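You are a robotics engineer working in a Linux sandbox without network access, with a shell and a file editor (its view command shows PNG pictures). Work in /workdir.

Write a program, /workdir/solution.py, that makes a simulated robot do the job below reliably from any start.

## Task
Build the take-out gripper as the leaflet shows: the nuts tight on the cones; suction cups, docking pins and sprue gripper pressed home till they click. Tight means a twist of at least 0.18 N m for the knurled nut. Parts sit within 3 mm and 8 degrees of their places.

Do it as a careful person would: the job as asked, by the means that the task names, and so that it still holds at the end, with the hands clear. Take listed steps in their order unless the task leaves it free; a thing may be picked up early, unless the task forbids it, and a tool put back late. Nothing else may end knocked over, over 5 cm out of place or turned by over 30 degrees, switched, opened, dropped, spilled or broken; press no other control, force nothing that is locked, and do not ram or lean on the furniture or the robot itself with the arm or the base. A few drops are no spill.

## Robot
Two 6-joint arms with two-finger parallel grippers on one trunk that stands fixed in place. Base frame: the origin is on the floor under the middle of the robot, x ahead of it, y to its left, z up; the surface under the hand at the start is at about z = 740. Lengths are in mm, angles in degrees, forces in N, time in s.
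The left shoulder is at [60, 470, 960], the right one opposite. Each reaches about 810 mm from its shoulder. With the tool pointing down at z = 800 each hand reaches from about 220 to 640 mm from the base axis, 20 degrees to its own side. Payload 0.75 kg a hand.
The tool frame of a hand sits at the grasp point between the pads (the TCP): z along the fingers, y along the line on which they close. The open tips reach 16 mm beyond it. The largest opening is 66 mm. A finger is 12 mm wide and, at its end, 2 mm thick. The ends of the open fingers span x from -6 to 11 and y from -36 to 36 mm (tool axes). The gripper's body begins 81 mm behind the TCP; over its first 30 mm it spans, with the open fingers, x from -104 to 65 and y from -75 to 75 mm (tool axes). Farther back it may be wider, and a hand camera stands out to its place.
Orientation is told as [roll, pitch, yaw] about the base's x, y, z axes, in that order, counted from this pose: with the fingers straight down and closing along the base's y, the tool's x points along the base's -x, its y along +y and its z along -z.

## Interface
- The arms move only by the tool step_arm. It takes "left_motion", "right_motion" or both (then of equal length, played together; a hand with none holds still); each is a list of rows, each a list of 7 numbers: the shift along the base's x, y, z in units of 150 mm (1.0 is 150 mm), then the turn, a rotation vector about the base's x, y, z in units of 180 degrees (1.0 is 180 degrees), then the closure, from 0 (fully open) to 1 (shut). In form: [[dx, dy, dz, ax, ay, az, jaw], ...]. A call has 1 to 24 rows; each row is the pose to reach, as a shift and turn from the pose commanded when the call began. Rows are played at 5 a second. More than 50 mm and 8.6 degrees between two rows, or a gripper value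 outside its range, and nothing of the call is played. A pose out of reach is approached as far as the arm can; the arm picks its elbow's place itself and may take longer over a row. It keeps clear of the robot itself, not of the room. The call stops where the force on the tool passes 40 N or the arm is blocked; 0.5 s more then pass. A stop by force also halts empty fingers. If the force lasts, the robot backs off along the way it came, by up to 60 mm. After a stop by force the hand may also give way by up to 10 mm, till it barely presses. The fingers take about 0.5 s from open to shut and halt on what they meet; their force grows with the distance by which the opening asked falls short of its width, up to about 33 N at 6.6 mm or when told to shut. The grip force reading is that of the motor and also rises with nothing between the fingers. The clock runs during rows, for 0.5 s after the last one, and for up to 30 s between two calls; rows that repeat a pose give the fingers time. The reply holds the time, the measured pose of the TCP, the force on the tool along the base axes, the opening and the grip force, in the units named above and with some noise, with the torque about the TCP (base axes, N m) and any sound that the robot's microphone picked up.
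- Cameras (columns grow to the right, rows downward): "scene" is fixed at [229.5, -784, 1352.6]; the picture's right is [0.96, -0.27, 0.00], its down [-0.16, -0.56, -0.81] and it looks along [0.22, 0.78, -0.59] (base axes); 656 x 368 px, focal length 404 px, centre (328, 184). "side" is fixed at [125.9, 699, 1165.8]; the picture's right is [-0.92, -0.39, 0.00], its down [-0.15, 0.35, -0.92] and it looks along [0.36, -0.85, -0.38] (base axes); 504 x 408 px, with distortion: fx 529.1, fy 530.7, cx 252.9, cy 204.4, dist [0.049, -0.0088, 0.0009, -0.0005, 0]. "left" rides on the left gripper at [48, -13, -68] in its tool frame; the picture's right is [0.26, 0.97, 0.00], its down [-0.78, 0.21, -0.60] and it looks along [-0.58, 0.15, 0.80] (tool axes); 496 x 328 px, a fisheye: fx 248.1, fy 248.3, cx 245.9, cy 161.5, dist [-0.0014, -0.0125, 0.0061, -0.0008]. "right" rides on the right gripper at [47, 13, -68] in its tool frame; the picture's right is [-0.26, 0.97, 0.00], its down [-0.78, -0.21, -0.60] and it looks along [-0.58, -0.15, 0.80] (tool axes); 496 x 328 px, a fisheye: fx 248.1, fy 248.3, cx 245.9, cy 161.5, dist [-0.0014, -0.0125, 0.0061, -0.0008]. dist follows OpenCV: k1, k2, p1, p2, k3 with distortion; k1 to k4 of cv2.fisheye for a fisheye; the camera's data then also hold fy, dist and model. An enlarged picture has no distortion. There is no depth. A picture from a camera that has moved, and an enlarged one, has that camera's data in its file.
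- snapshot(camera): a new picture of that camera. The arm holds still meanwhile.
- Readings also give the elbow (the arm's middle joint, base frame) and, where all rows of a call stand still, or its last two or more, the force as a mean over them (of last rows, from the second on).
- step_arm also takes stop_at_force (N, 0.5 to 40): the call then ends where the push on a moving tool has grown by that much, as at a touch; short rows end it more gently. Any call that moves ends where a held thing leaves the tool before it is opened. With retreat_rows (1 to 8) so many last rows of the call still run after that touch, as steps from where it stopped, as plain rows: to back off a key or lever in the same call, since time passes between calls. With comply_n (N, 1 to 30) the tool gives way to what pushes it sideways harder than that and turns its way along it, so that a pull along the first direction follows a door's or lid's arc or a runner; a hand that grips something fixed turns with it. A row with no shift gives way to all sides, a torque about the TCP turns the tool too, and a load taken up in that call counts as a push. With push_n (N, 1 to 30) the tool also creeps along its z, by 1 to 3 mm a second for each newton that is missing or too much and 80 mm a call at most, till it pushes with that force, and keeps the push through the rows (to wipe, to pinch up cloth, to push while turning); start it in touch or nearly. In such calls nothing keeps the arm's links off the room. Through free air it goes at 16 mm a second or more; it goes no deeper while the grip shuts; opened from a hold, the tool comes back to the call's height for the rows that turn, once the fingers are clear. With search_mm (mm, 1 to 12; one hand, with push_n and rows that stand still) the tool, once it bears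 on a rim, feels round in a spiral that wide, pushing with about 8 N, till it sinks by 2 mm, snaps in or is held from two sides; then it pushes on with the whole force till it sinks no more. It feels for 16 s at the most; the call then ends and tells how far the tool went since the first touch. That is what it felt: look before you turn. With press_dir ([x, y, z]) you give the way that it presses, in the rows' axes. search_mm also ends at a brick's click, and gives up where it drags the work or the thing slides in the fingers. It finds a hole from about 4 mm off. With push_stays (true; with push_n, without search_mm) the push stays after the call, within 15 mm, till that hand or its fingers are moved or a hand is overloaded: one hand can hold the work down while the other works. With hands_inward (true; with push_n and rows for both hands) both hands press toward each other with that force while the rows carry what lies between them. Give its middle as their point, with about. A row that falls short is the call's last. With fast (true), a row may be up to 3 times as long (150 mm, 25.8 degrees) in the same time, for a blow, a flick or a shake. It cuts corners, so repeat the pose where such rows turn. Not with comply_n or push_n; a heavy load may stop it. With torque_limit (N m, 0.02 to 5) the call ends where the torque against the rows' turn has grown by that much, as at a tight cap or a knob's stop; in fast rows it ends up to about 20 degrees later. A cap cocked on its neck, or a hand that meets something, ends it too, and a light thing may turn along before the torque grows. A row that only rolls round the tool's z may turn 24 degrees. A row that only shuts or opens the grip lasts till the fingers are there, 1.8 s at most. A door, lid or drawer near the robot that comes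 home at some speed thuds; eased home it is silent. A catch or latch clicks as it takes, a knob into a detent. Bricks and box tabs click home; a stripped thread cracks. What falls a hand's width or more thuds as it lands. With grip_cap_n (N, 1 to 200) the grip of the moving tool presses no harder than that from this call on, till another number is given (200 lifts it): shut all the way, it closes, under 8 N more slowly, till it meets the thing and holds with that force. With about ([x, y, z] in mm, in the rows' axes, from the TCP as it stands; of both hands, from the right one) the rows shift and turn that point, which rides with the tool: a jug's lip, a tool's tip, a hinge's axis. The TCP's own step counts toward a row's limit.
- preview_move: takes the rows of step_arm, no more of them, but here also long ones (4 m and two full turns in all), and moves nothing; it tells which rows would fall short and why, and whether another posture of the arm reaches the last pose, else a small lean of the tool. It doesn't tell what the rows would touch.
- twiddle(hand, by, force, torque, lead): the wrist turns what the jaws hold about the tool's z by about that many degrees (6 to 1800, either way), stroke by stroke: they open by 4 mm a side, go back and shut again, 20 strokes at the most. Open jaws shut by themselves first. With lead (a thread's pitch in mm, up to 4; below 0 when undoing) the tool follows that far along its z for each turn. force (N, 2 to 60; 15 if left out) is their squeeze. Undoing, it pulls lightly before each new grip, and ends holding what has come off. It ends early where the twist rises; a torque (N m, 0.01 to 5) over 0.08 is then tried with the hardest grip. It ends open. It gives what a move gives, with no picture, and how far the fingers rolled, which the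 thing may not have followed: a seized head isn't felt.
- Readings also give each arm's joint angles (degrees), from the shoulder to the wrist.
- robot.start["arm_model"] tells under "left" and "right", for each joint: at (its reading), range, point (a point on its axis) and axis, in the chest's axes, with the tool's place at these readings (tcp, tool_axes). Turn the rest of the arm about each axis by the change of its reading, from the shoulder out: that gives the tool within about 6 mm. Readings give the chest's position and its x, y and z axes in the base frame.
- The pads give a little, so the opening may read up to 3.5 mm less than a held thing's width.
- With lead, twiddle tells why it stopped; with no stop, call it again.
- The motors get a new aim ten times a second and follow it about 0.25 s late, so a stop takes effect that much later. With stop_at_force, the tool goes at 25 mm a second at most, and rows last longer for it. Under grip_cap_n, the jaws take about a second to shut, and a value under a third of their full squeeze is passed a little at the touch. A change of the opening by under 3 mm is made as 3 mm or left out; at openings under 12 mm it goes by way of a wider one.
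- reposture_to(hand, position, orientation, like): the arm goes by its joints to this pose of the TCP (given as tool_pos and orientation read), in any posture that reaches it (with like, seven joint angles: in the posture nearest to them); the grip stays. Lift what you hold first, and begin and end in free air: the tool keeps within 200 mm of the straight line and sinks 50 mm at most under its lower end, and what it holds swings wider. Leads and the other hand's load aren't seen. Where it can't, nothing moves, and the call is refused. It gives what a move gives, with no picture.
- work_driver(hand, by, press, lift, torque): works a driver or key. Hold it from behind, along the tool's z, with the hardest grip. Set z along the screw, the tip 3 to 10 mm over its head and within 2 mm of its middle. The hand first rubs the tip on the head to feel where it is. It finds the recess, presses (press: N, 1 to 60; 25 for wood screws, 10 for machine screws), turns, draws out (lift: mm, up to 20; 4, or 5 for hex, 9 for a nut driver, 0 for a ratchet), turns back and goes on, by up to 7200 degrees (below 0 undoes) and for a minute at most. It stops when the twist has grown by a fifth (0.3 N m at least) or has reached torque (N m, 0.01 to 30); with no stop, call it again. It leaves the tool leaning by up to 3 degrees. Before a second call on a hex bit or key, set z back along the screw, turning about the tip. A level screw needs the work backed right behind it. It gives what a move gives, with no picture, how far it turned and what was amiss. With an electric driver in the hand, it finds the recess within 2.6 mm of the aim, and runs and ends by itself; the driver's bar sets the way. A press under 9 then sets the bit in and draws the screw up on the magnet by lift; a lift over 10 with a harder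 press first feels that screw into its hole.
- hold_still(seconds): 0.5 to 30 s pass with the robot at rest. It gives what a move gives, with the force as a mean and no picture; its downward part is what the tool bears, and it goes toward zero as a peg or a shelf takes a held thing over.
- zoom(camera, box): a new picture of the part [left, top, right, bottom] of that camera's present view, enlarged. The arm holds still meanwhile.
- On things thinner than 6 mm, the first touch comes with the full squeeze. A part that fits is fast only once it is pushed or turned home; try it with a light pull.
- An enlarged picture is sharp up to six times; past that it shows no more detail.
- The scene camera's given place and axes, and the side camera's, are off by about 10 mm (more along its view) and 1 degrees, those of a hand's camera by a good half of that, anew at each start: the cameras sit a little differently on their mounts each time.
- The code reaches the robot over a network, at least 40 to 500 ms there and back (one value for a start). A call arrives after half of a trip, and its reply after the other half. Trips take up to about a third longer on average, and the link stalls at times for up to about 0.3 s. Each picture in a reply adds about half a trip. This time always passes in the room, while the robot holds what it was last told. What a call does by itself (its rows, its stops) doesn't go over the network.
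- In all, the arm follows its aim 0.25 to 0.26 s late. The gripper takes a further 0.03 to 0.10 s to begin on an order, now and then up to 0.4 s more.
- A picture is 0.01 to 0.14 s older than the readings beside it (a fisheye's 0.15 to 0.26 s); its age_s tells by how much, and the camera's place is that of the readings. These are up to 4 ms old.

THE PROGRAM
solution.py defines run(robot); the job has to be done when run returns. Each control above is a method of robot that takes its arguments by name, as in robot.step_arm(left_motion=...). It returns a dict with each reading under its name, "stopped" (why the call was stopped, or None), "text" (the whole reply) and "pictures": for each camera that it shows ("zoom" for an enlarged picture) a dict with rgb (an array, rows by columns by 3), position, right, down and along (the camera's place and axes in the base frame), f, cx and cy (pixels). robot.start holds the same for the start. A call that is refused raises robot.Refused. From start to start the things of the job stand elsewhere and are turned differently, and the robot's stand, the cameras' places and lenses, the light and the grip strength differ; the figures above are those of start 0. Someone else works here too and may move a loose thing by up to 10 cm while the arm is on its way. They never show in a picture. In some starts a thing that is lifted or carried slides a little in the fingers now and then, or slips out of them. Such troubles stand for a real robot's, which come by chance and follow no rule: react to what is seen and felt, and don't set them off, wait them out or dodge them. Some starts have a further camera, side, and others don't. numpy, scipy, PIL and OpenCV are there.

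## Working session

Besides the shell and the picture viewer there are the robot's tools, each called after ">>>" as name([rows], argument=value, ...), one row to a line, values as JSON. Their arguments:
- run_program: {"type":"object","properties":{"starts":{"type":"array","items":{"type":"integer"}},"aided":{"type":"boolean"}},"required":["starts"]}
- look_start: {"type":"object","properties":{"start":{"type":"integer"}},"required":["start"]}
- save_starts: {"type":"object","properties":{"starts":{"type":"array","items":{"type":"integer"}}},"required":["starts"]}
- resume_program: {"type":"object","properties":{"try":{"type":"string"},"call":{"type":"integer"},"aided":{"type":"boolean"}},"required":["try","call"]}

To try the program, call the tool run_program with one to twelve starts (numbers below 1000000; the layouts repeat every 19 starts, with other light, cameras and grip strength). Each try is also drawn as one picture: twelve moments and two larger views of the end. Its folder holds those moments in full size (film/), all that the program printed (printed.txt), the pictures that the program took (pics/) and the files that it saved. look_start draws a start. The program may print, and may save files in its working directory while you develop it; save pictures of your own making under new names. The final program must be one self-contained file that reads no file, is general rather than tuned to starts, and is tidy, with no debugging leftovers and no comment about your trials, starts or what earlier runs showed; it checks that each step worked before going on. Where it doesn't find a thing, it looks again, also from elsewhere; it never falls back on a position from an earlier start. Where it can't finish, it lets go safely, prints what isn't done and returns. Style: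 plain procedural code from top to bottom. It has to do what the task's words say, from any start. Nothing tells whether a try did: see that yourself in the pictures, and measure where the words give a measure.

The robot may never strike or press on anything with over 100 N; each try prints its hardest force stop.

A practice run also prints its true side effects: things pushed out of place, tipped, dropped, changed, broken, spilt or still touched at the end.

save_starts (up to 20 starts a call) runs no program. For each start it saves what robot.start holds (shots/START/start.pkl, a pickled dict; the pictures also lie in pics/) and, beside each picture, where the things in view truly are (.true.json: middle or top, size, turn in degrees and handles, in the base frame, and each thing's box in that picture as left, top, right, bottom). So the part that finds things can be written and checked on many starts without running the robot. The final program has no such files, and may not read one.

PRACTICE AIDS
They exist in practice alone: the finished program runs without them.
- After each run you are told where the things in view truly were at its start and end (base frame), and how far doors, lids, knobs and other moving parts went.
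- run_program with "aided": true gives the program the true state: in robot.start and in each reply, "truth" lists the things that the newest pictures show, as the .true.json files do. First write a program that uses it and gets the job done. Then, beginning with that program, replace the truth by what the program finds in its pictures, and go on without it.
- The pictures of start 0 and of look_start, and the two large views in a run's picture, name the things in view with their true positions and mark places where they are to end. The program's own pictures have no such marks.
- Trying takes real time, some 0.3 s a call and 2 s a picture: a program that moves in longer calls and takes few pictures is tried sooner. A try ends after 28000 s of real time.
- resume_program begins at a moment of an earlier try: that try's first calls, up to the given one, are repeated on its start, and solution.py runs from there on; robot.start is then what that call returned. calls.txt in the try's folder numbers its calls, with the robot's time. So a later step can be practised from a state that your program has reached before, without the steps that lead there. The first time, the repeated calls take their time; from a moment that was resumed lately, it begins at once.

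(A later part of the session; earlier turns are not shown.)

```bash
cd /workdir; cat src/d.py
```

```text
# ---------------------------------------------------------------- planning

# For each kind: the opening that passes over it, the heights at which it is gripped, the height over
# the plate at which its foot meets the stud or the hole, and the height at which it is let go.
OPENING = {"cone": 45.0, "nut": 36.0, "cup": 38.0, "sprue": 34.0, "pin": 28.0}
GRIP_HEIGHTS = {"cone": (0,), "nut": (0,), "cup": (15, 22), "sprue": (33, 50), "pin": (48, 62)}
SIDE_GRIP_HEIGHTS = {"cone": (8, 11), "nut": (8, 11), "cup": (17,), "sprue": (35, 47), "pin": (45, 60)}
ENTRY = {"cone": STUD_HEIGHT, "nut": STUD_HEIGHT, "cup": STUD_HEIGHT, "sprue": 0.0, "pin": 0.0}
HOME = {"cone": 0.0, "nut": 22.0, "cup": 46.0, "sprue": -12.0, "pin": -13.0}
THREAD_START, THREAD_PITCH = 31.0, 1.5
TIGHT_TWIST, LAST_STROKE = 0.18, rad(18)
TILTS = rad([0, 8, -8, 15, -15, 21, -21, 27, -27, 33, -33, 39, -39, 45, -45])
SPINS = np.array([about_z(angle) for angle in rad(np.arange(0, 360, 10))])
HOOK_HEIGHT = {"cone": 19.5, "nut": 11.5, "cup": 24.0}
PADS = FINGERTIP - 5 * UP
ROOMY, TIGHT, BARELY, SCRAPING = 12.0, 4.0, 0.0, -2.5
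NEVER = -1000.0


def make_grip(kind, tilt, height, aside=0.0, cost=0.0):
    """How a part sits in the hand: its foot and its axes in the tool frame."""
    R = attitude(0, tilt)
    height = max(height, 2.5 + abs(5.5 * np.sign(tilt) - aside) * abs(np.sin(tilt)) + 5 * np.cos(tilt))
    pads = FINGERTIP + (aside, 0, -10 if height > 30 else -5)
    end_on = 15 * max(-tilt - rad(12), 0) * (height > 30)       # the camera would look along the rod
    return SimpleNamespace(kind=kind, foot=pads - height * R[2], R=R.T, cost=cost + 4 * abs(tilt) + 0.2 * (tilt < 0) + end_on)


def rolled(grip, angle):
    """The grip with the fingers closing along a sloping line, which a soft part allows."""
    slope = turn(angle * np.cross([0, 1, 0], grip.R[:, 2]))
    return SimpleNamespace(kind=grip.kind, foot=PADS + slope @ (grip.foot - PADS), R=slope @ grip.R,
                           cost=grip.cost + 25 * abs(angle))


def seated(kind, foot, R):
    """The grip that the pads make of a pose: the part midway between them and, unless it is soft, square to them."""
    along = (PADS - foot) @ R[:, 2]
    middle = (foot + along * R[:, 2]) * (1, 0, 1)
    if kind != "cup":
        R = turn(np.cross(R[:, 2], R[:, 2] * (1, 0, 1))) @ R
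    return SimpleNamespace(kind=kind, foot=middle - along * R[:, 2], R=R)


def list_grips(kind):
    grips = [make_grip(kind, tilt, height, aside, 2.5 * k + abs(aside))
             for k, height in enumerate(GRIP_HEIGHTS[kind]) for tilt in TILTS for aside in (0, -2.5, 2.5)]
    angles = rad([0, 9, -9, 16, -16] if kind == "cup" else [0])
    return sorted((rolled(grip, angle) for grip in grips for angle in angles), key=lambda grip: grip.cost)


def list_side_grips(kind):
    """Grips for a part that has fallen."""
    return [SimpleNamespace(kind=kind, foot=FINGERTIP - depth * UP - height * R[2], R=R.T, cost=cost)
            for cost, depth in ((0.0, 7.0), (1.5, 3.5)) for height in SIDE_GRIP_HEIGHTS[kind]
            for R in (attitude(0, tilt) for tilt in rad(np.r_[-150:-29:6, 30:151:6]))]


GRIPS = {kind: list_grips(kind) for kind in GRIP_HEIGHTS}
SIDE_GRIPS = {kind: list_side_grips(kind) for kind in GRIP_HEIGHTS}


def tool_pose(grip, foot, R):
    """The pose of the tool that has its part at this foot with these axes."""
    axes = R @ grip.R.T
    return foot - axes @ grip.foot, axes


def make_place(kind, point, R=LEVEL, final=False, keyed=False):
    """A pose for a part, measured from the plate; where it is keyed, the turn about the part's axis matters."""
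    return SimpleNamespace(kind=kind, point=np.array(point), R=R, final=final, keyed=keyed, on_table=point[2] < -20)


def list_places():
    points = {"cone": STUDS, "nut": STUDS, "sprue": HOLES[1:2], "cup": STUDS, "pin": HOLES[::2]}
    return [make_place(kind, point + HOME[kind] * UP, final=True, keyed=kind == "sprue")
            for kind in points for point in points[kind]]


def open_places(kind):
    return [place for place in W.places if place.kind == kind and not any(part.place is place for part in W.parts)]


def place_pose(place):
    return on_plate(place.point), about_z(W.plate[3]) @ place.R


def stack_under(foot):
    return [part for part in W.parts if norm((part.foot - foot)[:2]) < 8]


def strain(hand, p, R):
    """A little for each awkward thing in a posture."""
    q = np.abs(np.degrees(joints_for(hand, p, R))).T
    return (0.05 * np.maximum(0, stretch(hand, p, R) - 565) + 0.08 * np.maximum(0, np.abs(q[4] - 66) - 38)
            + 0.002 * q[5] + 0.03 * np.maximum(0, q[5] - 145) + 0.004 * q[3])


def rate_spins(hand, grip, foot, R, rise, sunk):
    """For each spin of a grip about the part's axis: how well the hand can be there (0 is best), and its room.

    The fingertips may reach below the part's lowest point by as much as sunk gives.
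    An arm at full stretch counts as short of room, and so does a pose like one that was found blocked.
    """
    p, axes = tool_pose(grip, foot, R @ SPINS)
    able = reachable(hand, p + rise * UP, axes, UTMOST_REACH) & ((np.abs(axes[:, 2, 1]) < 0.1) | (R[2, 2] > 0.9))
    scores, room = np.full((2, len(SPINS)), NEVER)
    if able.any():
        points = placed(hand_points(OPENING[grip.kind]), p, axes)
        able &= reachable(hand, p, axes, UTMOST_REACH)
        able &= points[:, :FINGER_ENDS, 2].min(1) > foot[2] - foot_over_floor(grip.kind, R) - sunk
    if able.any():
        room[able] = np.minimum(clearance(points[able], stack_under(foot), FINGER_ENDS), ROOMY)
        for spot, pose in W.balks:
            alike = (np.abs(axes[:, :, 1] @ pose[:, 1]) > np.cos(rad(22))) & (axes[:, :, 2] @ pose[:, 2] > np.cos(rad(14)))
            room -= 5 * (alike & (np.linalg.norm(p - spot, axis=1) < 20) & able)
        scores = -(ROOMY - room) ** 2 / ROOMY - strain(hand, p, axes)
        at_ease = reachable(hand, p + rise * UP, axes) & reachable(hand, p, axes)
        room = np.where(at_ease, room, np.minimum(room, TIGHT - 1))
    return scores, room


def with_room(rating, least):
    return np.where(rating[1] >= least, rating[0], NEVER)


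def rate_taking(hand, grip, part):
    return rate_spins(hand, grip, part.foot, part.R, 40.0, -1.0)


def rate_putting(hand, grip, place):
    rise = 20.0 if place.on_table else ENTRY[place.kind] - place.point[2] + 8
    return rate_spins(hand, grip, *place_pose(place), rise, 5.0 if place.on_table else 20.0)


def plan_transfer(part, place, least, memo):
    """The best way to carry a part to a place, or just to take it up, in one grip; None if there is none."""
    def rated(rate, hand, grip, thing):
        key = hand, id(grip), id(thing)
        if key not in memo:
            memo[key] = thing, rate(hand, grip, thing)
        return with_room(memo[key][1], least)

    best = None
    for grip in (SIDE_GRIPS if has_fallen(part) else GRIPS)[part.kind]:
        if best and best.score > -grip.cost - 0.5:
            break
        for hand in HANDS:
            taking = rated(rate_taking, hand, grip, part)
            if taking.max() == NEVER:
                continue
            putting = rated(rate_putting, hand, grip, place) if place else np.zeros(len(SPINS))
            if place and place.keyed:
                putting = np.maximum(putting, np.roll(putting, len(SPINS) // 2))
            else:
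                putting = putting.max()
            scores = taking + putting - grip.cost
            if scores.max() > (best.score if best else NEVER / 2):
                p, R = tool_pose(grip, part.foot, part.R @ SPINS[scores.argmax()])
                best = SimpleNamespace(score=scores.max(), part=part, place=place, hand=hand, p=p, R=R, shift=None)
    return best


def moved(part, foot, R):
    return SimpleNamespace(**dict(vars(part), foot=foot, R=R))


def by_reach(spots):
    return sorted(spots, key=lambda spot: max(norm(place_pose(spot)[0] - shoulder) for shoulder in SHOULDER.values()))


def table_places(part, tilts=(0,)):
    """Free places on the table, those in easy reach of both arms first."""
    spots = [make_place(part.kind, (x, y, TABLE_Z - PLATE_Z + foot_over_floor(part.kind, R)), R)
             for x in np.arange(-150, 60, 20.0) for y in np.arange(-300, 301, 20.0) for R in rest_axes(tilts)]
    shapes = np.array([part_points(part.kind, *place_pose(spot)) for spot in spots])
    room = clearance(shapes, [part], shapes.shape[1])
    return by_reach(spot for spot, gap, shape in zip(spots, room, shapes) if gap > 24 and shape[:, 0].min() > 245)


def standing_places(part, keyed=False):
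    """Where a part can be stood on its way: a rod in a free hole of the plate, the others on the table."""
    if part.kind not in RODS:
        return table_places(part)[:24]
    holes = [hole for hole in HOLES if all(other is part for other in stack_under(on_plate(hole)))]
    return by_reach(make_place(part.kind, hole - 6 * UP, about_z(angle), keyed=keyed)
                    for hole in holes for angle in rad([0, 45, 90, 135] if keyed else [0]))


def best_plan(plans):
    return max(filter(None, plans), key=lambda plan: plan.score, default=None)


def plan_relay(part, spots, goals, least, memo):
    """A move to one of the spots from which the part can go on to one of the goals."""
    plans, others = [], [other for other in W.parts if other is not part]
    for spot in spots:
        first = plan_transfer(part, spot, least, memo)
        if first:
            parts, W.parts, there = W.parts, others, moved(part, *place_pose(spot))
            second = best_plan([plan_transfer(there, goal, TIGHT, memo) for goal in goals])
            W.parts = parts
            if second:
                first.score += second.score
                plans.append(first)
        if len(plans) >= (12 if part.kind in RODS or has_fallen(part) else 4):
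            break
    return best_plan(plans)


def plan_righting(part):
    """A move that stands a fallen part up or else lays it down so that the next move can; None if there is none."""
    stands, memo = standing_places(part), {}
    for least in (TIGHT, BARELY, SCRAPING):
        if plan_transfer(part, None, least, memo):
            plan = best_plan(plan_transfer(part, spot, least, memo) for spot in stands)
            plan = plan or plan_relay(part, table_places(part, REST_TILTS[part.kind][:1])[:120], stands[:3], least, memo)
            if plan:
                return plan
    return None


def hook_attitudes():
    """Tool axes at which one corner of the shut fingers is lowest, and that corner."""
    R = np.array([attitude(heading, lean) @ about_z(spin) for heading in rad(np.arange(0, 360, 10))
                  for lean in rad(np.arange(20, 61, 4)) for spin in rad(np.arange(0, 360, 10))])
    R = R[(np.abs(R[:, 2, 0]) > 0.25) & (np.abs(R[:, 2, 1]) < 0.65)]
    return R, FINGERTIP - np.column_stack([5.5 * np.sign(R[:, 2, 0]), 2 * np.clip(R[:, 2, 1] / 0.4, -1, 1), 0 * R[:, 2, 2]])


def hook_point(part):
    """Where a corner of the shut fingers gets a hold: in the mouth of a standing part, on the back of a fallen one."""
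    if has_fallen(part):
        return np.r_[middle_point(part)[:2], top_of(part) - 4]
    return part.foot + HOOK_HEIGHT[part.kind] * UP


def best_hooks(part):
    """The best poses in which a hand has a corner of its shut fingers at the part's hook point."""
    R, corner = hook_attitudes()
    p = hook_point(part) - np.einsum("nij,nj->ni", R, corner)
    fingers, hooks = hand_points(0), []
    for hand in HANDS:
        able = np.flatnonzero(reachable(hand, p + 12 * UP, R, UTMOST_REACH) & reachable(hand, p, R, UTMOST_REACH))
        able = able[plate_distance(placed(fingers[:2 * len(FINGER):7], p[able], R[able])).min(-1) > -4]
        for some in np.array_split(able, len(able) // 300 + 1) if len(able) else ():
            room = clearance(placed(fingers, p[some], R[some]), [part], FINGER_ENDS)
            scores = np.minimum(room, ROOMY) - 3 * np.abs(R[some, 2, 1]) - strain(hand, p[some], R[some]) / 2
            hooks += [SimpleNamespace(score=score, part=part, hand=hand, p=p[k], R=R[k], corner=corner[k])
                      for score, k in zip(scores, some)]
    return sorted(hooks, key=lambda hook: -hook.score)[:60]


def plan_slide(part):
    """How to draw a part over the table, out of a tight corner, with the shut fingers; None if there is no way."""
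    if floor_of(part) > TABLE_Z + 2 or not (has_fallen(part) or part.kind in HOOK_HEIGHT):
        return None
    hooks, fingers, shape, best = best_hooks(part), hand_points(0), part_points(part.kind, part.foot, part.R), None
    stand_in = "cone" if part.kind == "cone" else "nut"       # needs as much room as a part that lies
    parts, W.parts = W.parts, [other for other in W.parts if other is not part]
    for direction in rad(np.arange(0, 360, 15)):
        for length in (30, 45, 60, 80, 100, 125):
            shift = length * about_z(direction)[:, 0]
            way = np.outer(np.linspace(0, 1, length // 10 + 1), shift)
            room = clearance(shape + way[:, None], (), len(shape))
            able = [hook for hook in hooks if reachable(hook.hand, hook.p + shift + 12 * UP, hook.R, UTMOST_REACH)]
            near_edge = part.foot[0] + shift[0] < min(part.foot[0], W.plate[0] - 170) - 1
            if room.min() < min(room[0], 8) - 1 or near_edge or not able:
                break
            there = SimpleNamespace(kind=stand_in, foot=np.r_[(middle_point(part) + shift)[:2], TABLE_Z], R=LEVEL)
            taking = plan_transfer(there, None, 8.0, {})
            if taking:
                for hook in able[:12]:
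                    room = clearance(placed(fingers, hook.p + way, hook.R), (), FINGER_ENDS)
                    score = hook.score + min(room.min(), ROOMY) - min(room[0], ROOMY) - 0.015 * length + taking.score / 5
                    if best is None or score > best.score:
                        best = SimpleNamespace(**dict(vars(hook), score=score, room=room.min(), shift=shift))
                break
    W.parts = parts
    return best if best and best.room > 2 * SCRAPING else None


def outlook(part):
    """How well a part could be taken if it were left till the others of its kind are mounted."""
    mounted = [SimpleNamespace(kind=part.kind, foot=place_pose(place)[0], R=LEVEL) for place in open_places(part.kind)]
    others = [other for other in W.parts if other is part or other.kind != part.kind or not is_loose(other)]
    parts, W.parts = W.parts, others + mounted
    plan = plan_transfer(part, None, TIGHT, {})
    W.parts = parts
    return plan.score if plan else -35.0


def pair_up(kind):
    """Pairs of a loose part and its place, such that all get there with the least trouble.

    A part that is hemmed in goes first, since each mounted part leaves less room.
    """
    parts, places, memo = loose_parts(kind), open_places(kind), {}
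    plans = [[not has_fallen(part) and plan_transfer(part, place, TIGHT, memo) for place in places] for part in parts]
    scores = np.array([[plan.score if plan else -25 for plan in row] for row in plans])
    delays = [2 * outlook(part) + 4 * part.setbacks for part in parts]
    pairs = sorted(zip(*linear_sum_assignment(scores, maximize=True)), key=lambda pair: delays[pair[0]] - scores[pair])
    return [(parts[i], places[j]) for i, j in pairs]


def plan_standing(part, place):
    """A move of a standing part: straight to its place, to a resting place, or a slide; None if there is none."""
    memo, spots = {}, standing_places(part, place.keyed)

    def carry(least):
        return plan_transfer(part, place, least, memo) or plan_relay(part, spots, [place], least, memo)

    free = plan_transfer(part, None, TIGHT, memo)
    slide = None if free else plan_slide(part)
    steady = slide and part.kind != "cup"
    plan = (carry(TIGHT) if free else steady and slide.room > TIGHT and slide) or carry(2.0) or (steady and slide)
    return plan or carry(BARELY) or carry(SCRAPING) or slide


def plan_move(pairs):
    """The next move for the first pair of a part and its place for which there is one, and that pair."""
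    for part, place in pairs:
        plan = plan_righting(part) or plan_slide(part) if has_fallen(part) else plan_standing(part, place)
        if plan:
            return plan, (part, place)
    raise Trouble(f"no way was found to bring a {pairs[0][0].kind} to its place")


def plan_strokes(foot):
    """The hand, the grip and the longest sweep of spins with which a nut can be turned."""
    plans, count = [], len(SPINS)
    for tilt in TILTS:
        grip = make_grip("nut", tilt, 0, 0.0 if tilt else -1.5)
        for hand in HANDS:
            free = with_room(rate_spins(hand, grip, foot, LEVEL, 12.0, 0.0), 7.0) > -4.5
            q = joints_for(hand, *tool_pose(grip, foot, SPINS))
            joined = free & np.roll(free, 1) & (np.abs(q - np.roll(q, 1, 0)).max(1) < rad(25))
            for first in range(count):
                steps = np.argmin(np.r_[joined[(first - np.arange(30)) % count], False])
                plans.append((steps - 10 * abs(tilt) - 3 * (tilt != 0) - 0.1 * (tilt < 0), steps, hand, grip, first))
    _, steps, hand, grip, first = max((plan for plan in plans if plan[1] >= 2), key=lambda plan: plan[0], default=[0] * 5)
    if not steps:
        raise Trouble("no way was found to turn a nut")
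    return hand, grip, first * 2 * np.pi / count, steps * 2 * np.pi / count
```

```bash
cd /workdir; cat src/b2.py
```

```text
# ---------------------------------------------------------------- the parts in pictures

# Outlines as (height, radius) from the foot up.
SHAPES = {"cone": [(0, 17.95), (12, 17.95), (22, 13.05)],
          "nut": [(0, 13), (14, 13)],
          "cup": [(0, 8.9), (13, 8.9), (13.01, 12.9), (17.5, 7.4), (26, 14.2)],
          "sprue": [(12, 10.92), (58, 10.92)],
          "pin": [(13, 7.96), (73, 7.96), (83, 3.96)]}
MATERIAL = {"cone": "white", "nut": "red", "cup": "blue", "sprue": "green", "pin": "gold"}
MARK_HEIGHT = {"cup": 18.7, "sprue": 75.0}
INNER_RIMS = {"cone": (5.45, 13.0)}
TABLE_AROUND = {"cone": 0.7, "nut": 0.7, "cup": 0.55, "sprue": 0.5, "pin": 0.0}
JAW_CENTRES, JAW_HALF = np.array([[0, 5.5, 69.0], [0, -5.5, 69.0]]), np.array([3.8, 2.2, 11.0])
REST_TILTS = {"cone": (90, 116, 180), "nut": (90,), "cup": (73, 84, 180), "sprue": (90,), "pin": (90,)}
RODS = ("sprue", "pin")
LEVEL = np.eye(3)
FIXED = 1e-4
RACK_FLOOR = 745.0
TABLE_FRONT = 205.0       # from the middle of the plate to the table's edge


def middle_of(kind):
    return np.array([0, 0, (SHAPES[kind][0][0] + SHAPES[kind][-1][0]) / 2])


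def middle_point(part):
    return part.foot + part.R @ middle_of(part.kind)


def has_fallen(part):
    return part.R[2, 2] < 0.9


def foot_over_floor(kind, R):
    """How high the foot of a part with these axes is over its lowest point."""
    return max(0.0, *(radius * np.hypot(R[0, 2], R[1, 2]) - z * R[2, 2] for z, radius in SHAPES[kind]))


def floor_of(part):
    return part.foot[2] - foot_over_floor(part.kind, part.R)


def rest_axes(tilts):
    return [about_z(heading) @ about_y(rad(tilt)) for tilt in tilts for heading in rad(range(0, 360, 30 if tilt % 180 else 360))]


def part_outline(kind, eye, foot, R):
    shape = SHAPES[kind]
    pieces = [frustum_outline(eye, foot, R, *a, *b, 48) for a, b in zip(shape, shape[1:]) if b[0] - a[0] > 0.1]
    X, tangent, outward = [np.vstack(x) for x in zip(*pieces)]
    beside = (X + 0.4 * outward - foot) @ R
    ray = beside[:, None] + unit((X - eye) @ R)[:, None] * np.arange(-40, 40.1, 0.7)[None, :, None]
    radius = np.interp(ray[..., 2], *zip(*shape), left=0, right=0)
    clear = (np.hypot(ray[..., 0], ray[..., 1]) >= radius).all(1)
    pieces = [(X[clear], tangent[clear], outward[clear], [MATERIAL[kind]] * clear.sum())]
    top = foot + shape[-1][0] * R[:, 2]
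    if norm(eye - top) < 130 and unit(eye - top) @ R[:, 2] > 0.3:
        pieces += [(*circle(top, radius, 24, R), ["any"] * 24) for radius in INNER_RIMS.get(kind, ())]
    return [np.concatenate(x) for x in zip(*pieces)]


def fit_part(view, kind, foot, R, frame, spread, reach, pinch=1.0, mark=None):
    """Fit a part's pose to its outline; spread tells how far it may shift and turn along the frame's axes.

    A soft part is squeezed along the frame's y to the share of its width that pinch gives.
    A mark is the pixel at which a point of the part's axis was found.
    """
    squeeze = frame @ np.diag([1.0, pinch, 1.0]) @ frame.T
    x, middle = np.zeros(6), middle_of(kind)
    fit = SimpleNamespace(kind=kind, foot=foot, R=R)
    scale = view.f / norm(foot + R @ middle - view.p)

    def by_pose(X, J):
        return np.hstack([J @ frame, np.cross(X - fit.foot - fit.R @ middle, J) @ frame])

    for reach in np.geomspace(max(reach * scale, 4), 2.5, 6):
        X, tangent, outward, material = part_outline(kind, np.linalg.solve(squeeze, view.p - fit.foot), 0 * UP, fit.R)
        edges = measure_edges(view, fit.foot + X @ squeeze, tangent @ squeeze, outward, material, reach, int(3 * scale) + 1)
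        if edges is None:
            return None
        prior = np.diag(np.asarray(spread, float) ** -2)
        pull = prior @ x
        if mark is not None:
            point = fit.foot + MARK_HEIGHT[kind] * fit.R[:, 2]
            uv = project(view, point)[0]
            J = by_pose(point, (project(view, point + 0.1 * LEVEL)[0] - uv).T / 0.1)
            prior, pull = prior + 4 * J.T @ J, pull - 4 * J.T @ (mark - uv)
        x += robust_step(edges, by_pose(edges.X, edges.J), reach, prior, np.linalg.solve(prior, pull))
        fit.R = turn(frame @ x[3:]) @ R
        fit.foot = foot + R @ middle + frame @ x[:3] - fit.R @ middle
    fit.edges, fit.share, fit.scale = edges, edges.good.sum() / len(X), scale
    return fit


def find_dot(view, near):
    """The pixel of the dark dot in the bowl of a cup that is near a point, or None."""
    scale = view.f / norm(near - view.p)
    light = cv2.GaussianBlur(np.log(view.light), (0, 0), 0.5 * scale)
    blue = cv2.morphologyEx((view.looks["blue"] > 0.4).astype(np.uint8), cv2.MORPH_CLOSE, np.ones((int(4 * scale),) * 2))
    pixels = np.stack(np.indices(light.shape)[::-1], -1)
    possible = np.linalg.norm(pixels - project(view, near)[0], axis=-1) < 12 * scale
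    possible &= cv2.distanceTransform(blue, cv2.DIST_L2, 3) > 3.5 * scale
    ring = np.min([np.roll(light, np.round(shift[:2]).astype(int), (0, 1)) for shift in circle(0 * UP, 2.4 * scale, 10)[0]], 0)
    darker = (ring - light) * possible
    if darker.max() < 0.2:
        return None
    core = (darker > darker.max() / 2) & (np.linalg.norm(pixels - pixels.reshape(-1, 2)[darker.argmax()], axis=-1) < 2 * scale)
    return np.average(pixels[core], 0, darker[core])


def paint_hull(view, mask, points):
    uv, depth = project(view, points)
    if depth.min() > 5:
        cv2.fillConvexPoly(mask, cv2.convexHull((uv * 8).round().clip(-1e5, 1e5).astype(np.int32)), 1, shift=3)


def silhouette(view, kind, foot, R):
    mask = np.zeros(view.light.shape, np.uint8)
    rings = [circle(foot + z * R[:, 2], r, 16, R)[0] for z, r in SHAPES[kind]]
    for a, b in zip(rings, rings[1:]):
        paint_hull(view, mask, np.vstack([a, b]))
    return mask


def without(view, mask):
    return SimpleNamespace(**dict(vars(view), free=view.free & ~mask))


def parts_off_their_feet(view, but=None):
    """The pixels of all parts except those that stand on the table or in the rack."""
    mask = np.zeros(view.light.shape, np.uint8)
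    for part in W.parts:
        if part is not but and (not is_loose(part) or has_fallen(part) or part.foot[2] > RACK_FLOOR + 5):
            mask |= silhouette(view, part.kind, part.foot, part.R)
    return cv2.dilate(mask, np.ones((7, 7))) > 0


def behind_plate(view):
    """The pixels in which the plate hides the table."""
    if view.hidden is None:
        mask = np.zeros(view.light.shape, np.uint8)
        for x in np.linspace(-1, 1, 5)[:-1]:
            for y in np.linspace(-1, 1, 7)[:-1]:
                paint_hull(view, mask, np.array([on_plate(np.r_[(PLATE_HALF + 1.5) * (x + dx, y + dy), z])
                                                 for dx in (0, 1 / 2) for dy in (0, 1 / 3) for z in (0, -13)]))
        for stud in STUDS:
            paint_hull(view, mask, np.vstack([circle(on_plate(stud + z * UP), 6.5, 8)[0] for z in (0, STUD_HEIGHT)]))
        view.hidden = mask > 0
    return view.hidden


def likeness(view, kind, foot, R):
    """The share of a part that could be seen, how much of that has its colour, and the same for a rim round it."""
    mask = silhouette(view, kind, foot, R)
    width = 2 * int(2.5 * view.f / norm(foot - view.p)) + 5
    rim = (cv2.dilate(mask, np.ones((width, width))) > cv2.dilate(mask, np.ones((3, 3)))) & view.free
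    inside = (mask > 0) & view.free
    uv, depth = project(view, part_points(kind, foot, R))
    if inside.sum() < 15 or rim.sum() < 15:
        return SimpleNamespace(seen=0.0, inside=0.0, rim=0.0, table=0.0, bare=0.0)
    colour, table = view.looks[MATERIAL[kind]], view.looks["table"]
    return SimpleNamespace(seen=inside.sum() / mask.sum() * in_picture(view, uv, depth).mean(),
                           inside=colour[inside].mean(), rim=colour[rim].mean(),
                           table=table[rim].mean(), bare=table[inside].mean())


def open_view(view, kind, floor, but=None):
    """The view without the pixels in which a loose part of this kind can't be made out on this floor."""
    mask = parts_off_their_feet(view, but)
    return without(view, mask if kind == "sprue" or floor > RACK_FLOOR + 5 else mask | behind_plate(view))


def on_ray(view, ray, height):
    return view.p + ray * (height - view.p[2]) / ray[2]


def blobs(view, kind, floor):
    """The lines of sight to the patches of a kind's colour that are of a fitting size for a part on this floor."""
    mask = ((view.looks[MATERIAL[kind]] > 0.5) & view.free).astype(np.uint8)
    count, _, stats, centres = cv2.connectedComponentsWithStats(cv2.morphologyEx(mask, cv2.MORPH_OPEN, np.ones((3, 3))))
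    for area, centre in zip(stats[1:, cv2.CC_STAT_AREA], centres[1:]):
        ray = view.R @ np.r_[(centre - view.centre) / view.f, 1.0]
        if ray[2] < -0.4 * norm(ray):
            point = on_ray(view, ray, floor + middle_of(kind)[2])
            size = area * ((point - view.p) @ view.R[:, 2] / view.f) ** 2 / norm(ray)
            if 100 < size < 2600 and 180 < point[0] < 800 and abs(point[1]) < 620:
                yield ray


def fit_resting(view, kind, foot, R, reach):
    """The fit of a part that rests near this pose, if there is one."""
    best, start, spin = None, foot + R @ middle_of(kind), rad(12) if abs(R[2, 2]) < 0.9 else FIXED
    for _ in range(3):
        fit = fit_part(view, kind, foot, R, LEVEL, [reach, reach, 0.3, FIXED, FIXED, spin], reach)
        if fit is None or norm(middle_point(fit) - start) > 12 + 2 * reach:
            break
        fit.foot[2] = foot[2]
        fit.like = likeness(view, kind, fit.foot, fit.R)
        fit.quality = fit.share * fit.like.inside * min(fit.scale, 2.0)
        best = fit if best is None or fit.quality > best.quality else best
        if norm(fit.foot - foot) < reach / 3:
            break
        foot, R = fit.foot, fit.R
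    if best and best.share > 0.3 and best.like.seen > 0.45 and best.like.inside > 0.5 and best.like.rim < 0.3:
        return right_way_round(view, best) if kind in RODS and has_fallen(best) else best
    return None


def right_way_round(view, fit):
    """The body of a lying rod looks alike both ways; its ends are told apart by how far they stick out."""
    colour, length = np.log(view.rgb + 15), BULK[fit.kind][1]
    heights = (np.array([-9, 2, length - 8, length + 2])[:, None] + np.arange(7)).reshape(-1, 1, 1)

    def rate(pose):
        foot, axis = pose[0], pose[1][:, 2]
        across = np.arange(-11, 12)[:, None] * unit(np.cross(axis, foot - view.p))
        uv, depth = project(view, foot + heights * axis + across)
        sharp = np.linalg.norm(np.diff(sample(colour, uv), axis=1), axis=2).max(1)
        seen = (in_picture(view, uv, depth) & (sample(view.free.astype(np.float32), uv) > 0.9)).all(1)
        return (np.tanh(sharp / 0.3) - 0.55) * seen @ np.repeat([-1, 1, 1, -1], 7)

    turned = fit.foot + 2 * fit.R @ middle_of(fit.kind), about_z(np.pi) @ fit.R
    W.dbg = rate((fit.foot, fit.R)), rate(turned)  #D
    fit.foot, fit.R = max((fit.foot, fit.R), turned, key=rate)
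    return fit


def part_on_ray(view, kind, ray, floor, may_have_fallen):
    """The fit of a part that is seen along a line of sight, if there is one."""
    def foot_for(R, floor):
        middle = R @ middle_of(kind)
        return on_ray(view, ray, floor + foot_over_floor(kind, R) + middle[2]) - middle

    def promise(R):
        like = likeness(view, kind, foot_for(R, floor), R)
        return like.inside - like.rim

    in_rack = kind == "pin" and floor == TABLE_Z
    best = fit_resting(view, kind, foot_for(LEVEL, RACK_FLOOR if in_rack else floor), LEVEL, 12)
    if may_have_fallen and (best is None or best.share < 0.75):
        bar = max(best.share + 0.1 if best else 0, 0.5)
        for R in sorted(rest_axes(REST_TILTS[kind]), key=promise)[-7:]:
            fit = fit_resting(view, kind, foot_for(R, floor), R, 6)
            if fit and fit.share > bar:
                best, bar = fit, fit.share
    return best


def is_loose(part):
    return part.place is None and not any(W.arm[hand].held is part for hand in HANDS)


def loose_parts(kind):
    return [part for part in W.parts if part.kind == kind and is_loose(part)]


def forget(part):
    W.parts[:] = [other for other in W.parts if other is not part]
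    W.last_seen[part.kind] = np.r_[part.foot[:2], TABLE_Z]


def missing(kind):
    """How many parts of a kind are not accounted for."""
    return sum(place.kind == kind for place in W.places) - sum(part.kind == kind for part in W.parts)


def notice(view):
    """Bring the list of loose parts up to date with a picture."""
    for kind in SHAPES:
        for part in loose_parts(kind):
            like = likeness(open_view(view, kind, floor_of(part), part), kind, part.foot, part.R)
            if like.seen > 0.7 and like.inside < 0.1 and like.bare > 0.75:
                forget(part)
        astray = kind in W.last_seen and missing(kind) > 0
        for floor in [TABLE_Z] * bool(loose_parts(kind) or missing(kind) > 0) + [W.plate[2]] * astray:
            clear = open_view(view, kind, floor)
            for fit in filter(None, (part_on_ray(clear, kind, ray, floor, astray) for ray in blobs(clear, kind, floor))):
                middle = middle_point(fit)
                if floor == TABLE_Z:
                    believable = fit.like.table >= TABLE_AROUND[kind] and leaflet_distance(fit.foot) >= 5
                    believable &= middle[0] > W.plate[0] - TABLE_FRONT
                else:
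                    believable = plate_distance(np.r_[middle[:2], floor]) < 1 and missing(kind) > 0 and fit.share > 0.5
                if believable:
                    enter_part(fit)


def enter_part(fit):
    near = 35 if fit.kind in RODS else 25
    known = [part for part in loose_parts(fit.kind) if norm((middle_point(part) - middle_point(fit))[:2]) < near]
    if not known and (missing(fit.kind) > 0 or fit.share > 0.55):
        log('   new', fit.kind, middle_point(fit), fit.R[:, 2], round(fit.share, 2), truth(fit))  #D
        W.parts.append(SimpleNamespace(kind=fit.kind, foot=fit.foot, R=fit.R, place=None, quality=fit.quality,
                                       setbacks=0, tight=False))
    elif known and fit.quality > min(known[0].quality, 0.7) and not has_fallen(fit) and abs(known[0].foot[2] - fit.foot[2]) < 1:
        known[0].foot, known[0].quality = fit.foot, fit.quality


def jaw_edges(eye):
    """Points on those edges of the sprue gripper's jaws that can be seen from a point, and their directions."""
    points, tangents = [], []
    for centre in JAW_CENTRES:
        for axis, count in enumerate((6, 4, 10)):
            for signs in ((1, 1), (1, -1), (-1, 1), (-1, -1)):
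                corner = np.insert(signs, axis, 0)
                if corner[2] >= 0 and ((eye - centre) * corner > JAW_HALF * np.abs(corner)).any():
                    points.append(centre + JAW_HALF * (corner + np.outer(np.linspace(-0.8, 0.8, count), LEVEL[axis])))
                    tangents += [LEVEL[axis]] * count
    points = np.vstack(points)
    rays = points[:, None] + unit(eye - points)[:, None] * np.arange(1, 30, 1.5)[:, None]
    seen = np.min([box_distance(rays, centre, LEVEL, JAW_HALF).min(1) for centre in JAW_CENTRES], 0) > -0.2
    return points[seen], np.array(tangents)[seen]


def jaw_turn(view, foot, R, slack=2.5):
    """By how much the sprue gripper is turned from these axes, and the pixel between its jaws if they are plain to see."""
    colour = cv2.GaussianBlur(np.log(view.rgb + 15), (0, 0), 0.8)
    scale = view.f / norm(foot + BULK["sprue"][1] * R[:, 2] - view.p)

    def rate(angle, middle, half, pitch):
        line, axes = np.arange(-half, half + pitch / 2, pitch), R @ about_z(angle)
        shifts = middle + np.stack(np.meshgrid(line, line), -1).reshape(-1, 2)
        points, tangents = jaw_edges((view.p - foot) @ axes)
        uv, depth = project(view, foot + points @ axes.T)
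        along = project(view, foot + (points + tangents) @ axes.T)[0] - uv
        length = np.linalg.norm(along, axis=1) * np.where(tangents[:, 2], 2.0, 1.2) * in_picture(view, uv, depth)
        normal, uv = unit(along)[:, ::-1] * [1, -1], uv + shifts[:, None]
        step = np.linalg.norm(sample(colour, uv + normal) - sample(colour, uv - normal), axis=-1)
        scores = np.tanh(step / 0.6) @ length / np.sqrt(150 * scale * length.sum() + 1)
        return scores.max(), angle, tuple(shifts[scores.argmax()])

    coarse = sorted((rate(angle, 0, round(slack * scale), 1.0) for angle in rad(np.arange(-90, 90, 4))), reverse=True)
    score, angle, shift = max(rate(angle + more, shift, 1.5, 0.5)
                              for _, angle, shift in coarse[:3] for more in rad(np.arange(-3, 3.1, 0.5)))
    plain = score > max(entry[0] for entry in coarse if abs(wrap(entry[1] - angle, np.pi)) > rad(14)) + 0.055
    return angle, project(view, foot + MARK_HEIGHT["sprue"] * R[:, 2])[0] + shift if plain else None


def find_leaflet(views):
    """Place the leaflet's front edge on the border of the bare table behind the plate."""
    def ground(xs, ys):
        gx, gy = np.meshgrid(np.arange(*xs, 3.0), np.arange(*ys, 3.0), indexing="ij")
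        return np.stack([gx, gy, 0 * gx], -1)

    area = ground((40, 380), (-420, 420)) + [*W.plate[:2], TABLE_Z]
    bare = np.full(area.shape[:2], -2.0, np.float32)
    for view in views:
        uv, depth = project(view, area)
        seen = in_picture(view, uv, depth) & (sample((view.free & ~behind_plate(view)).astype(np.float32), uv) > 0.9)
        bare[seen] = np.maximum(bare, 2 * sample(cv2.blur(view.looks["table"], (5, 5)), uv) - 1)[seen]
    bare[bare < -1] = 0
    patch, guesses = ground((-75, 120), (-270, 270)), []
    for yaw in rad(np.arange(-14, 14.1, 1)):
        x, y, _ = np.moveaxis(patch @ about_z(yaw), -1, 0)
        outside = np.maximum(-x, np.abs(y) - LEAFLET_HALF_WIDTH)
        shape = np.sign(outside) * (np.abs(outside) < 24) * (x < 70)
        score = cv2.matchTemplate(bare, shape.astype(np.float32), cv2.TM_CCORR)
        i, j = np.unravel_index(score.argmax(), score.shape)
        guesses.append((score[i, j], *(area[i, j] - patch[0, 0])[:2], yaw))
    W.leaflet = np.array(max(guesses)[1:]) - [LEAFLET_LIP, 0, 0]
```

```bash
cd /workdir; cat src/b.py; cat off.py
```

```text
# ---------------------------------------------------------------- pictures

WIDE = (70.0, 0.0, 420.0, 250.0)

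# The base plate, measured from the middle of its top face.
TABLE_Z, PLATE_Z = 740.0, 790.0
PLATE_HALF = np.array([67.5, 120.0])
STUDS = [np.array([x, y, 0.0]) for x in (42.0, -42.0) for y in (43.5, -43.5)]
STUD_HEIGHT, TIP_FOOT, TIP_RADIUS = 56.25, 42.0, 3.45
HOLES, HOLE_RADIUS = [np.array([0.0, y, 0.0]) for y in (-100.0, 0.0, 100.0)], 5.25
PLATE_SPREAD = np.array([100.0, 100.0, 2.0, rad(4)])


def picture_axes(picture):
    U, _, V = np.linalg.svd(np.column_stack([picture["right"], picture["down"], picture["along"]]))
    return U @ V


def ramp(x, low, high):
    return np.clip((x - low) / (high - low), 0, 1).astype(np.float32)


def table_colour(rgb):
    x = rgb[::4, ::4].reshape(-1, 3) + 1.0
    u, v = np.log(x[:, 0] / x[:, 1]), np.log(x[:, 1] / x[:, 2])
    brown = (u > 0.12) & (u < 0.55) & (v > 0.12) & (v < 0.55) & (x[:, 0] > 50)
    return np.median(x[brown], 0) if brown.sum() > 150 else np.array([160.0, 120.0, 88.0])


def make_view(hand, picture):
    """A picture with its camera's pose and, for each material, how much every pixel looks like it."""
    arm = W.arm[hand]
    R = picture_axes(picture) @ arm.mount_R.T
    q = inverse(hand, picture["position"] - R @ arm.mount_p, R)
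    rgb = picture["rgb"].astype(np.float32)
    table = table_colour(rgb)
    soft = cv2.GaussianBlur(rgb, (0, 0), 0.8) + 6
    u = np.log(soft[..., 0] / soft[..., 1]) - np.log(table[0] / table[1])
    v = np.log(soft[..., 1] / soft[..., 2]) - np.log(table[1] / table[2])
    light = soft.mean(2) / table.mean()
    looks = {"plate": ramp(u + v, 0, -0.55) * ramp(light, 0.35, 0.75) * ramp(u + v, -1.15, -0.9),
             "gold": ramp(v, -0.15, 0.45) * ramp(u, 0.35, 0.15) * ramp(u, -0.4, -0.25),
             "white": ramp(u + v, -0.05, -0.4) * ramp(light, 0.4, 0.75) * ramp(u + v, -1.0, -0.75),
             "red": ramp(u, 0.1, 0.6) * ramp(v, 0.35, 0.15),
             "blue": ramp(u, -0.3, -0.75) * ramp(v, -0.35, -0.6),
             "green": ramp(u, -0.3, -0.75) * ramp(v, -0.25, -0.05),
             "table": ramp(np.hypot(u, v), 0.3, 0.18),
             "any": np.full(u.shape, 0.6, np.float32)}
    black = (light < 0.45) & (np.abs(u + 0.22) < 0.25) & (np.abs(v + 0.25) < 0.25)
    fingers = cv2.morphologyEx(black.astype(np.uint8), cv2.MORPH_OPEN, np.ones((13, 13)))
    p, R = true_camera(hand, q)
    return SimpleNamespace(hand=hand, q=q, p=p, R=R, f=picture["f"], rgb=rgb, looks=looks, light=light, hidden=None,
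                           centre=np.array([picture["cx"], picture["cy"]]) - 0.5, picture=picture,
                           free=cv2.dilate(fingers, np.ones((7, 7))) == 0)


def look(hand):
    return make_view(hand, call("zoom", camera=hand, box=list(WIDE))["pictures"]["zoom"])


def project(view, X):
    d = (X - view.p) @ view.R
    return d[..., :2] / np.maximum(d[..., 2:], 1.0) * view.f + view.centre, d[..., 2]


def in_picture(view, uv, depth, border=3):
    height, width = view.light.shape
    return (depth > 20) & (uv > border).all(-1) & (uv < [width - 1 - border, height - 1 - border]).all(-1)


def sample(image, uv):
    uv = uv.astype(np.float32)
    return cv2.remap(image, uv[..., 0], uv[..., 1], cv2.INTER_LINEAR, borderMode=cv2.BORDER_REPLICATE)


def step_down(F):
    return (F[:, 2:-14] + F[:, 4:-12] + F[:, 6:-10] - F[:, 10:-6] - F[:, 12:-4] - F[:, 14:-2]) / 3


def find_edges(view, uv, normal, material, reach, fringe):
    """How far along its normal the edge of the material lies from each point, and how clear it is.

    A shiny part mirrors its surroundings in a fringe of so many pixels; there any sharp edge counts.
    """
    t = np.arange(-reach - 4 - fringe, reach + 4.01, 0.5)
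    points = uv[:, None] + normal[:, None] * t[None, :, None]
    F = np.zeros(points.shape[:2], np.float32)
    for name in set(material):
        F[material == name] = sample(view.looks[name], points[material == name])
    drop, t = step_down(F), t[8:-8]
    if fringe:
        colour = np.log(sample(view.rgb, points) + 12)
        sharp = np.linalg.norm(colour[:, 5:-11] + colour[:, 7:-9] - colour[:, 9:-7] - colour[:, 11:-5], axis=2)
        behind = np.max([np.roll(F, k, 1) for k in range(2 * fringe + 1)], 0)[:, 6:-10]
        drop = 0.4 * np.maximum(drop, 0) + 0.6 * np.tanh(sharp / 0.5) * behind * (1 - 0.6 * F[:, 14:-2])
        drop, t = drop[:, 2 * fringe:], t[2 * fringe:]
    best = np.argmax(drop * (1 - 0.4 * (t / reach) ** 2), 1)
    near = np.arange(-3, 3.01, 0.5)
    C = sample(view.rgb, uv[:, None] + normal[:, None] * (t[best][:, None] + near)[..., None])
    contrast = unit(C[:, :3].mean(1) - C[:, -3:].mean(1))
    weight = np.maximum(-np.einsum("ntc,nc->nt", np.diff(C, axis=1), contrast), 0) ** 2 + 1e-6
    return t[best] + (weight * (near[1:] - 0.25)).sum(1) / weight.sum(1), drop[np.arange(len(uv)), best]


def measure_edges(view, X, tangent, outward, material, reach, fringe=0):
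    """Compare the edges of a model with the picture; the Jacobian is that of a shift of each point."""
    uv, depth = project(view, X)
    seen = in_picture(view, uv, depth)
    seen[seen] = view.free[uv[seen, 1].astype(int), uv[seen, 0].astype(int)]
    if seen.sum() < 8:
        return None
    X, uv, depth = X[seen], uv[seen], depth[seen]
    normal = unit(project(view, X + 0.1 * tangent[seen])[0] - uv)[:, ::-1] * [1, -1]
    normal *= np.sign(((project(view, X + 0.1 * outward[seen])[0] - uv) * normal).sum(1))[:, None]
    offset, strength = find_edges(view, uv, normal, material[seen], reach, fringe)
    J = np.column_stack([normal, -((uv - view.centre) * normal).sum(1) / view.f]) * (view.f / depth)[:, None]
    return SimpleNamespace(X=X, uv=uv, offset=offset, strength=strength, J=J @ view.R.T)


def robust_step(edges, J, reach, prior, so_far):
    """One step of a fit to edges, of which some may be false."""
    step, spread = np.zeros(J.shape[1]), max(0.6, reach / 4)
    for k in range(8):
        miss = (edges.offset - J @ step) / (spread * (3 if k < 2 else 1))
        weight = ramp(edges.strength, 0.08, 0.28) / (1 + miss ** 2) ** 2 / spread ** 2
        edges.information = J.T @ (J * weight[:, None])
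        step = np.linalg.solve(edges.information + prior, J.T @ (weight * edges.offset) - prior @ so_far)
    edges.good = (np.abs(edges.offset - J @ step) < 1.2) & (edges.strength > 0.15)
    return step


def circle(centre, radius, n, R=np.eye(3)):
    a = np.arange(n) * 2 * np.pi / n
    outward = np.outer(np.cos(a), R[:, 0]) + np.outer(np.sin(a), R[:, 1])
    return centre + radius * outward, np.cross(R[:, 2], outward), outward


def frustum_outline(eye, foot, R, z0, r0, z1, r1, n=24):
    """Points, tangents and outward directions along the outline of a frustum."""
    axis, slope, pieces = R[:, 2], (r0 - r1) / (z1 - z0), []
    for z, r, sign in ((z0, r0, -1), (z1, r1, 1)):
        X, tangent, outward = circle(foot + z * axis, r, n, R)
        face_seen = (eye - X) @ axis * sign > 0
        rim = face_seen != (((eye - X) * (outward + slope * axis)).sum(1) > 0)
        pieces.append((X[rim], tangent[rim], np.where(face_seen[rim, None], outward[rim], sign * axis)))
    e = (eye - foot - z0 * axis) @ R
    cosine = (r0 - slope * e[2]) / max(np.hypot(e[0], e[1]), 1e-6)
    if abs(cosine) < 0.97:
        m = max(1, int((z1 - z0) / 1.5))
        for sign in (1, -1):
            a = np.arctan2(e[1], e[0]) + sign * np.arccos(cosine)
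            outward = R @ [np.cos(a), np.sin(a), 0]
            low, high = foot + z0 * axis + r0 * outward, foot + z1 * axis + r1 * outward
            pieces.append((low + np.outer((np.arange(m) + 0.5) / m, high - low),
                           np.tile(unit(high - low), (m, 1)), np.tile(outward, (m, 1))))
    return [np.vstack(x) for x in zip(*pieces)]


# ---------------------------------------------------------------- the plate, and the arms' errors

def on_plate(point):
    return W.plate[:3] + about_z(W.plate[3]) @ point


def plate_edges(eye):
    """The plate's rim, its holes and the brass tips of its studs."""
    R, pieces = about_z(W.plate[3]), []
    corners = [on_plate(np.r_[PLATE_HALF * s, 0]) for s in ((1, 1), (-1, 1), (-1, -1), (1, -1))]
    for a, b in zip(corners, corners[1:] + corners[:1]):
        m, along = int(norm(b - a) / 4), unit(b - a)
        pieces.append((a + np.outer((np.arange(m) + 0.5) / m, b - a), np.tile(along, (m, 1)),
                       np.tile(np.cross(along, UP), (m, 1)), ["plate"] * m))
    for hole in HOLES:
        X, tangent, outward = circle(on_plate(hole), HOLE_RADIUS, 16)
        pieces.append((X, tangent, -outward, ["plate"] * 16))
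    for stud in STUDS:
        foot, top = on_plate(stud), STUD_HEIGHT - 2
        X, tangent, outward = frustum_outline(eye, foot, R, TIP_FOOT + 1, TIP_RADIUS, top, TIP_RADIUS)
        keep = np.abs(tangent[:, 2]) > 0.5
        pieces.append((X[keep], tangent[keep], outward[keep], ["gold"] * keep.sum()))
        X, tangent, outward = frustum_outline(eye, foot, R, top, TIP_RADIUS, STUD_HEIGHT, TIP_RADIUS - 1.2, 16)
        keep = ((eye - X) * (X - foot))[:, :2].sum(1) < 0
        pieces.append((X[keep], tangent[keep], outward[keep], ["gold"] * keep.sum()))
    return [np.concatenate(x) for x in zip(*pieces)]


def fit_camera(view, reaches, shift, swing):
    """The view with its camera moved so that the plate falls on its picture."""
    fitted, x = SimpleNamespace(**vars(view)), np.zeros(6)
    prior = np.diag([shift ** -2] * 3 + [swing ** -2] * 3)
    for reach in reaches:
        edges = measure_edges(fitted, *plate_edges(fitted.p), reach)
        if edges is None:
            return None
        x += robust_step(edges, -np.column_stack([edges.J, np.cross(edges.X - fitted.p, edges.J)]), reach, prior, x)
        fitted.p, fitted.R = view.p + x[:3], turn(x[3:]) @ view.R
    fitted.edges = edges
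    return fitted


def search_plate(view, span):
    """Look for the plate's shape in a top view of the picture, then fit the camera to it."""
    def grid(half_x, half_y):
        return np.meshgrid(np.arange(-half_x, half_x + 1, 2.5), np.arange(-half_y, half_y + 1, 2.5), indexing="ij")

    gx, gy = grid(100 + span, 150 + span)
    uv, depth = project(view, W.plate[:3] + np.stack([gx, gy, 0 * gx], -1))
    top = sample((view.looks["plate"] * 2 - 1) * view.free, uv) * in_picture(view, uv, depth)
    tx, ty = grid(100, 150)
    guesses = []
    for yaw in rad([-8, -4, 0, 4, 8]):
        for scale in (0.9, 1.0, 1.1):
            local = np.stack([tx, ty, 0 * tx], -1) @ about_z(yaw + W.plate[3]) / scale
            outside = (np.abs(local[..., :2]) - PLATE_HALF).max(-1)
            shape = np.select([outside < -18, outside < 0, outside < 18], [0.3, 1.0, -1.0]) / scale ** 2
            score = cv2.matchTemplate(top.astype(np.float32), shape.astype(np.float32), cv2.TM_CCORR)
            i, j = np.unravel_index(score.argmax(), score.shape)
            guesses.append((score[i, j], i * 2.5 - span, j * 2.5 - span, yaw, scale))
    fits = []
    for _, dx, dy, yaw, scale in sorted(guesses, reverse=True)[:4]:
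        moved = SimpleNamespace(**vars(view))
        moved.p = W.plate[:3] + about_z(-yaw) @ (view.p - W.plate[:3] - [dx, dy, 0]) / scale
        moved.R = about_z(-yaw) @ view.R
        fits.append(fit_camera(moved, (20, 14, 9, 6, 4, 3, 2), 30.0, rad(6)))
    return max(filter(None, fits), key=lambda fit: fit.edges.good.sum(), default=None)


def fit_models():
    """Fit both arms' error models and the plate's place to all sightings of the plate."""
    n = len(ARM_SPREAD)
    spread = np.r_[ARM_SPREAD, ARM_SPREAD, PLATE_SPREAD]
    for sweep in range(4):
        x = np.r_[W.arm["left"].model, W.arm["right"].model, W.plate]
        H = np.diag(spread ** -2)
        g = H @ (np.r_[np.zeros(2 * n), W.plate[:2], PLATE_Z, 0] - x)
        for seen in W.sightings:
            p, R = true_camera(seen.hand, seen.q)
            _, tool, axes, points = chain(seen.hand, seen.q + joint_errors(seen.hand, seen.q))
            joints = np.vstack([np.cross(axes, p - points).T, axes.T])
            zero, first = np.zeros((3, 3)), HANDS.index(seen.hand) * n
            J = np.zeros((6, 2 * n + 4))
            J[:, first:first + n] = np.hstack([joints, joints[:, 1:3] * weight_torques(seen.q),
                                               np.block([[tool, zero, np.eye(3)], [zero, tool, zero]])])
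            J[:3, -4:-1] = -np.eye(3)
            J[:, -1] = -np.r_[np.cross(UP, p - W.plate[:3]), UP]
            seen.miss = np.r_[on_plate(seen.p) - p, turn_vector(about_z(W.plate[3]) @ seen.R @ R.T)]
            weight = seen.weight / (1 + seen.miss @ seen.weight @ seen.miss / 25) ** (0.5 if sweep else 0)
            H, g = H + J.T @ weight @ J, g + J.T @ weight @ seen.miss
        x += np.linalg.solve(H, g)
        W.arm["left"].model, W.arm["right"].model, W.plate = x[:n], x[n:2 * n], x[2 * n:]
    W.covariance = np.linalg.inv(H)


def sight_plate(view, span=0):
    """Use the plate in a picture to improve the error model; gives the camera as fitted, or None."""
    clear = without(view, parts_off_their_feet(view))
    fitted = search_plate(clear, span) if span else fit_camera(clear, (7, 5, 3, 2), 4.0, rad(1.5))
    if fitted is None or fitted.edges.good.sum() < np.interp(len(fitted.edges.good), (50, 75, 150, 500), (42, 60, 60, 200)):
        log('   no plate', fitted and (fitted.edges.good.sum(), len(fitted.edges.good)))  #D
        return None
    own = np.linalg.inv(fitted.edges.information + 1e-6 * np.eye(6)) * 4
    back = about_z(-W.plate[3])
    seen = SimpleNamespace(hand=view.hand, q=view.q, p=back @ (fitted.p - W.plate[:3]), R=back @ fitted.R,
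                           weight=np.linalg.inv(own + np.diag([0.3 ** 2] * 3 + [rad(0.08) ** 2] * 3)))
    W.sightings.append(seen)
    fit_models()
    view.p, view.R = true_camera(view.hand, view.q)
    log('   plate', fitted.edges.good.sum(), len(fitted.edges.good), seen.miss[:3], np.degrees(seen.miss[3:]))  #D
    return seen

exec(open('/workdir/lib.py').read())
import glob,json
def load(run): return pickle.load(open(f'/workdir/runs/{run}/log.pkl','rb'))
def view_of(L,n):
    e=next(e for e in L if e['n']>=n); vars(W).update(pickle.loads(e['state'])); W.sightings=[]; W.truth=e["truth"]; W.robot=SimpleNamespace(truth=e["truth"],n=e["n"])
    v=make_view(e['hand'],dict(e['picture'],rgb=cv2.imdecode(e['picture']['rgb'],1))); v.n=e['n']; return v
def bgr(v,g=1.): return (255*(v.rgb[...,::-1]/255.)**g).astype(np.uint8).copy()
```

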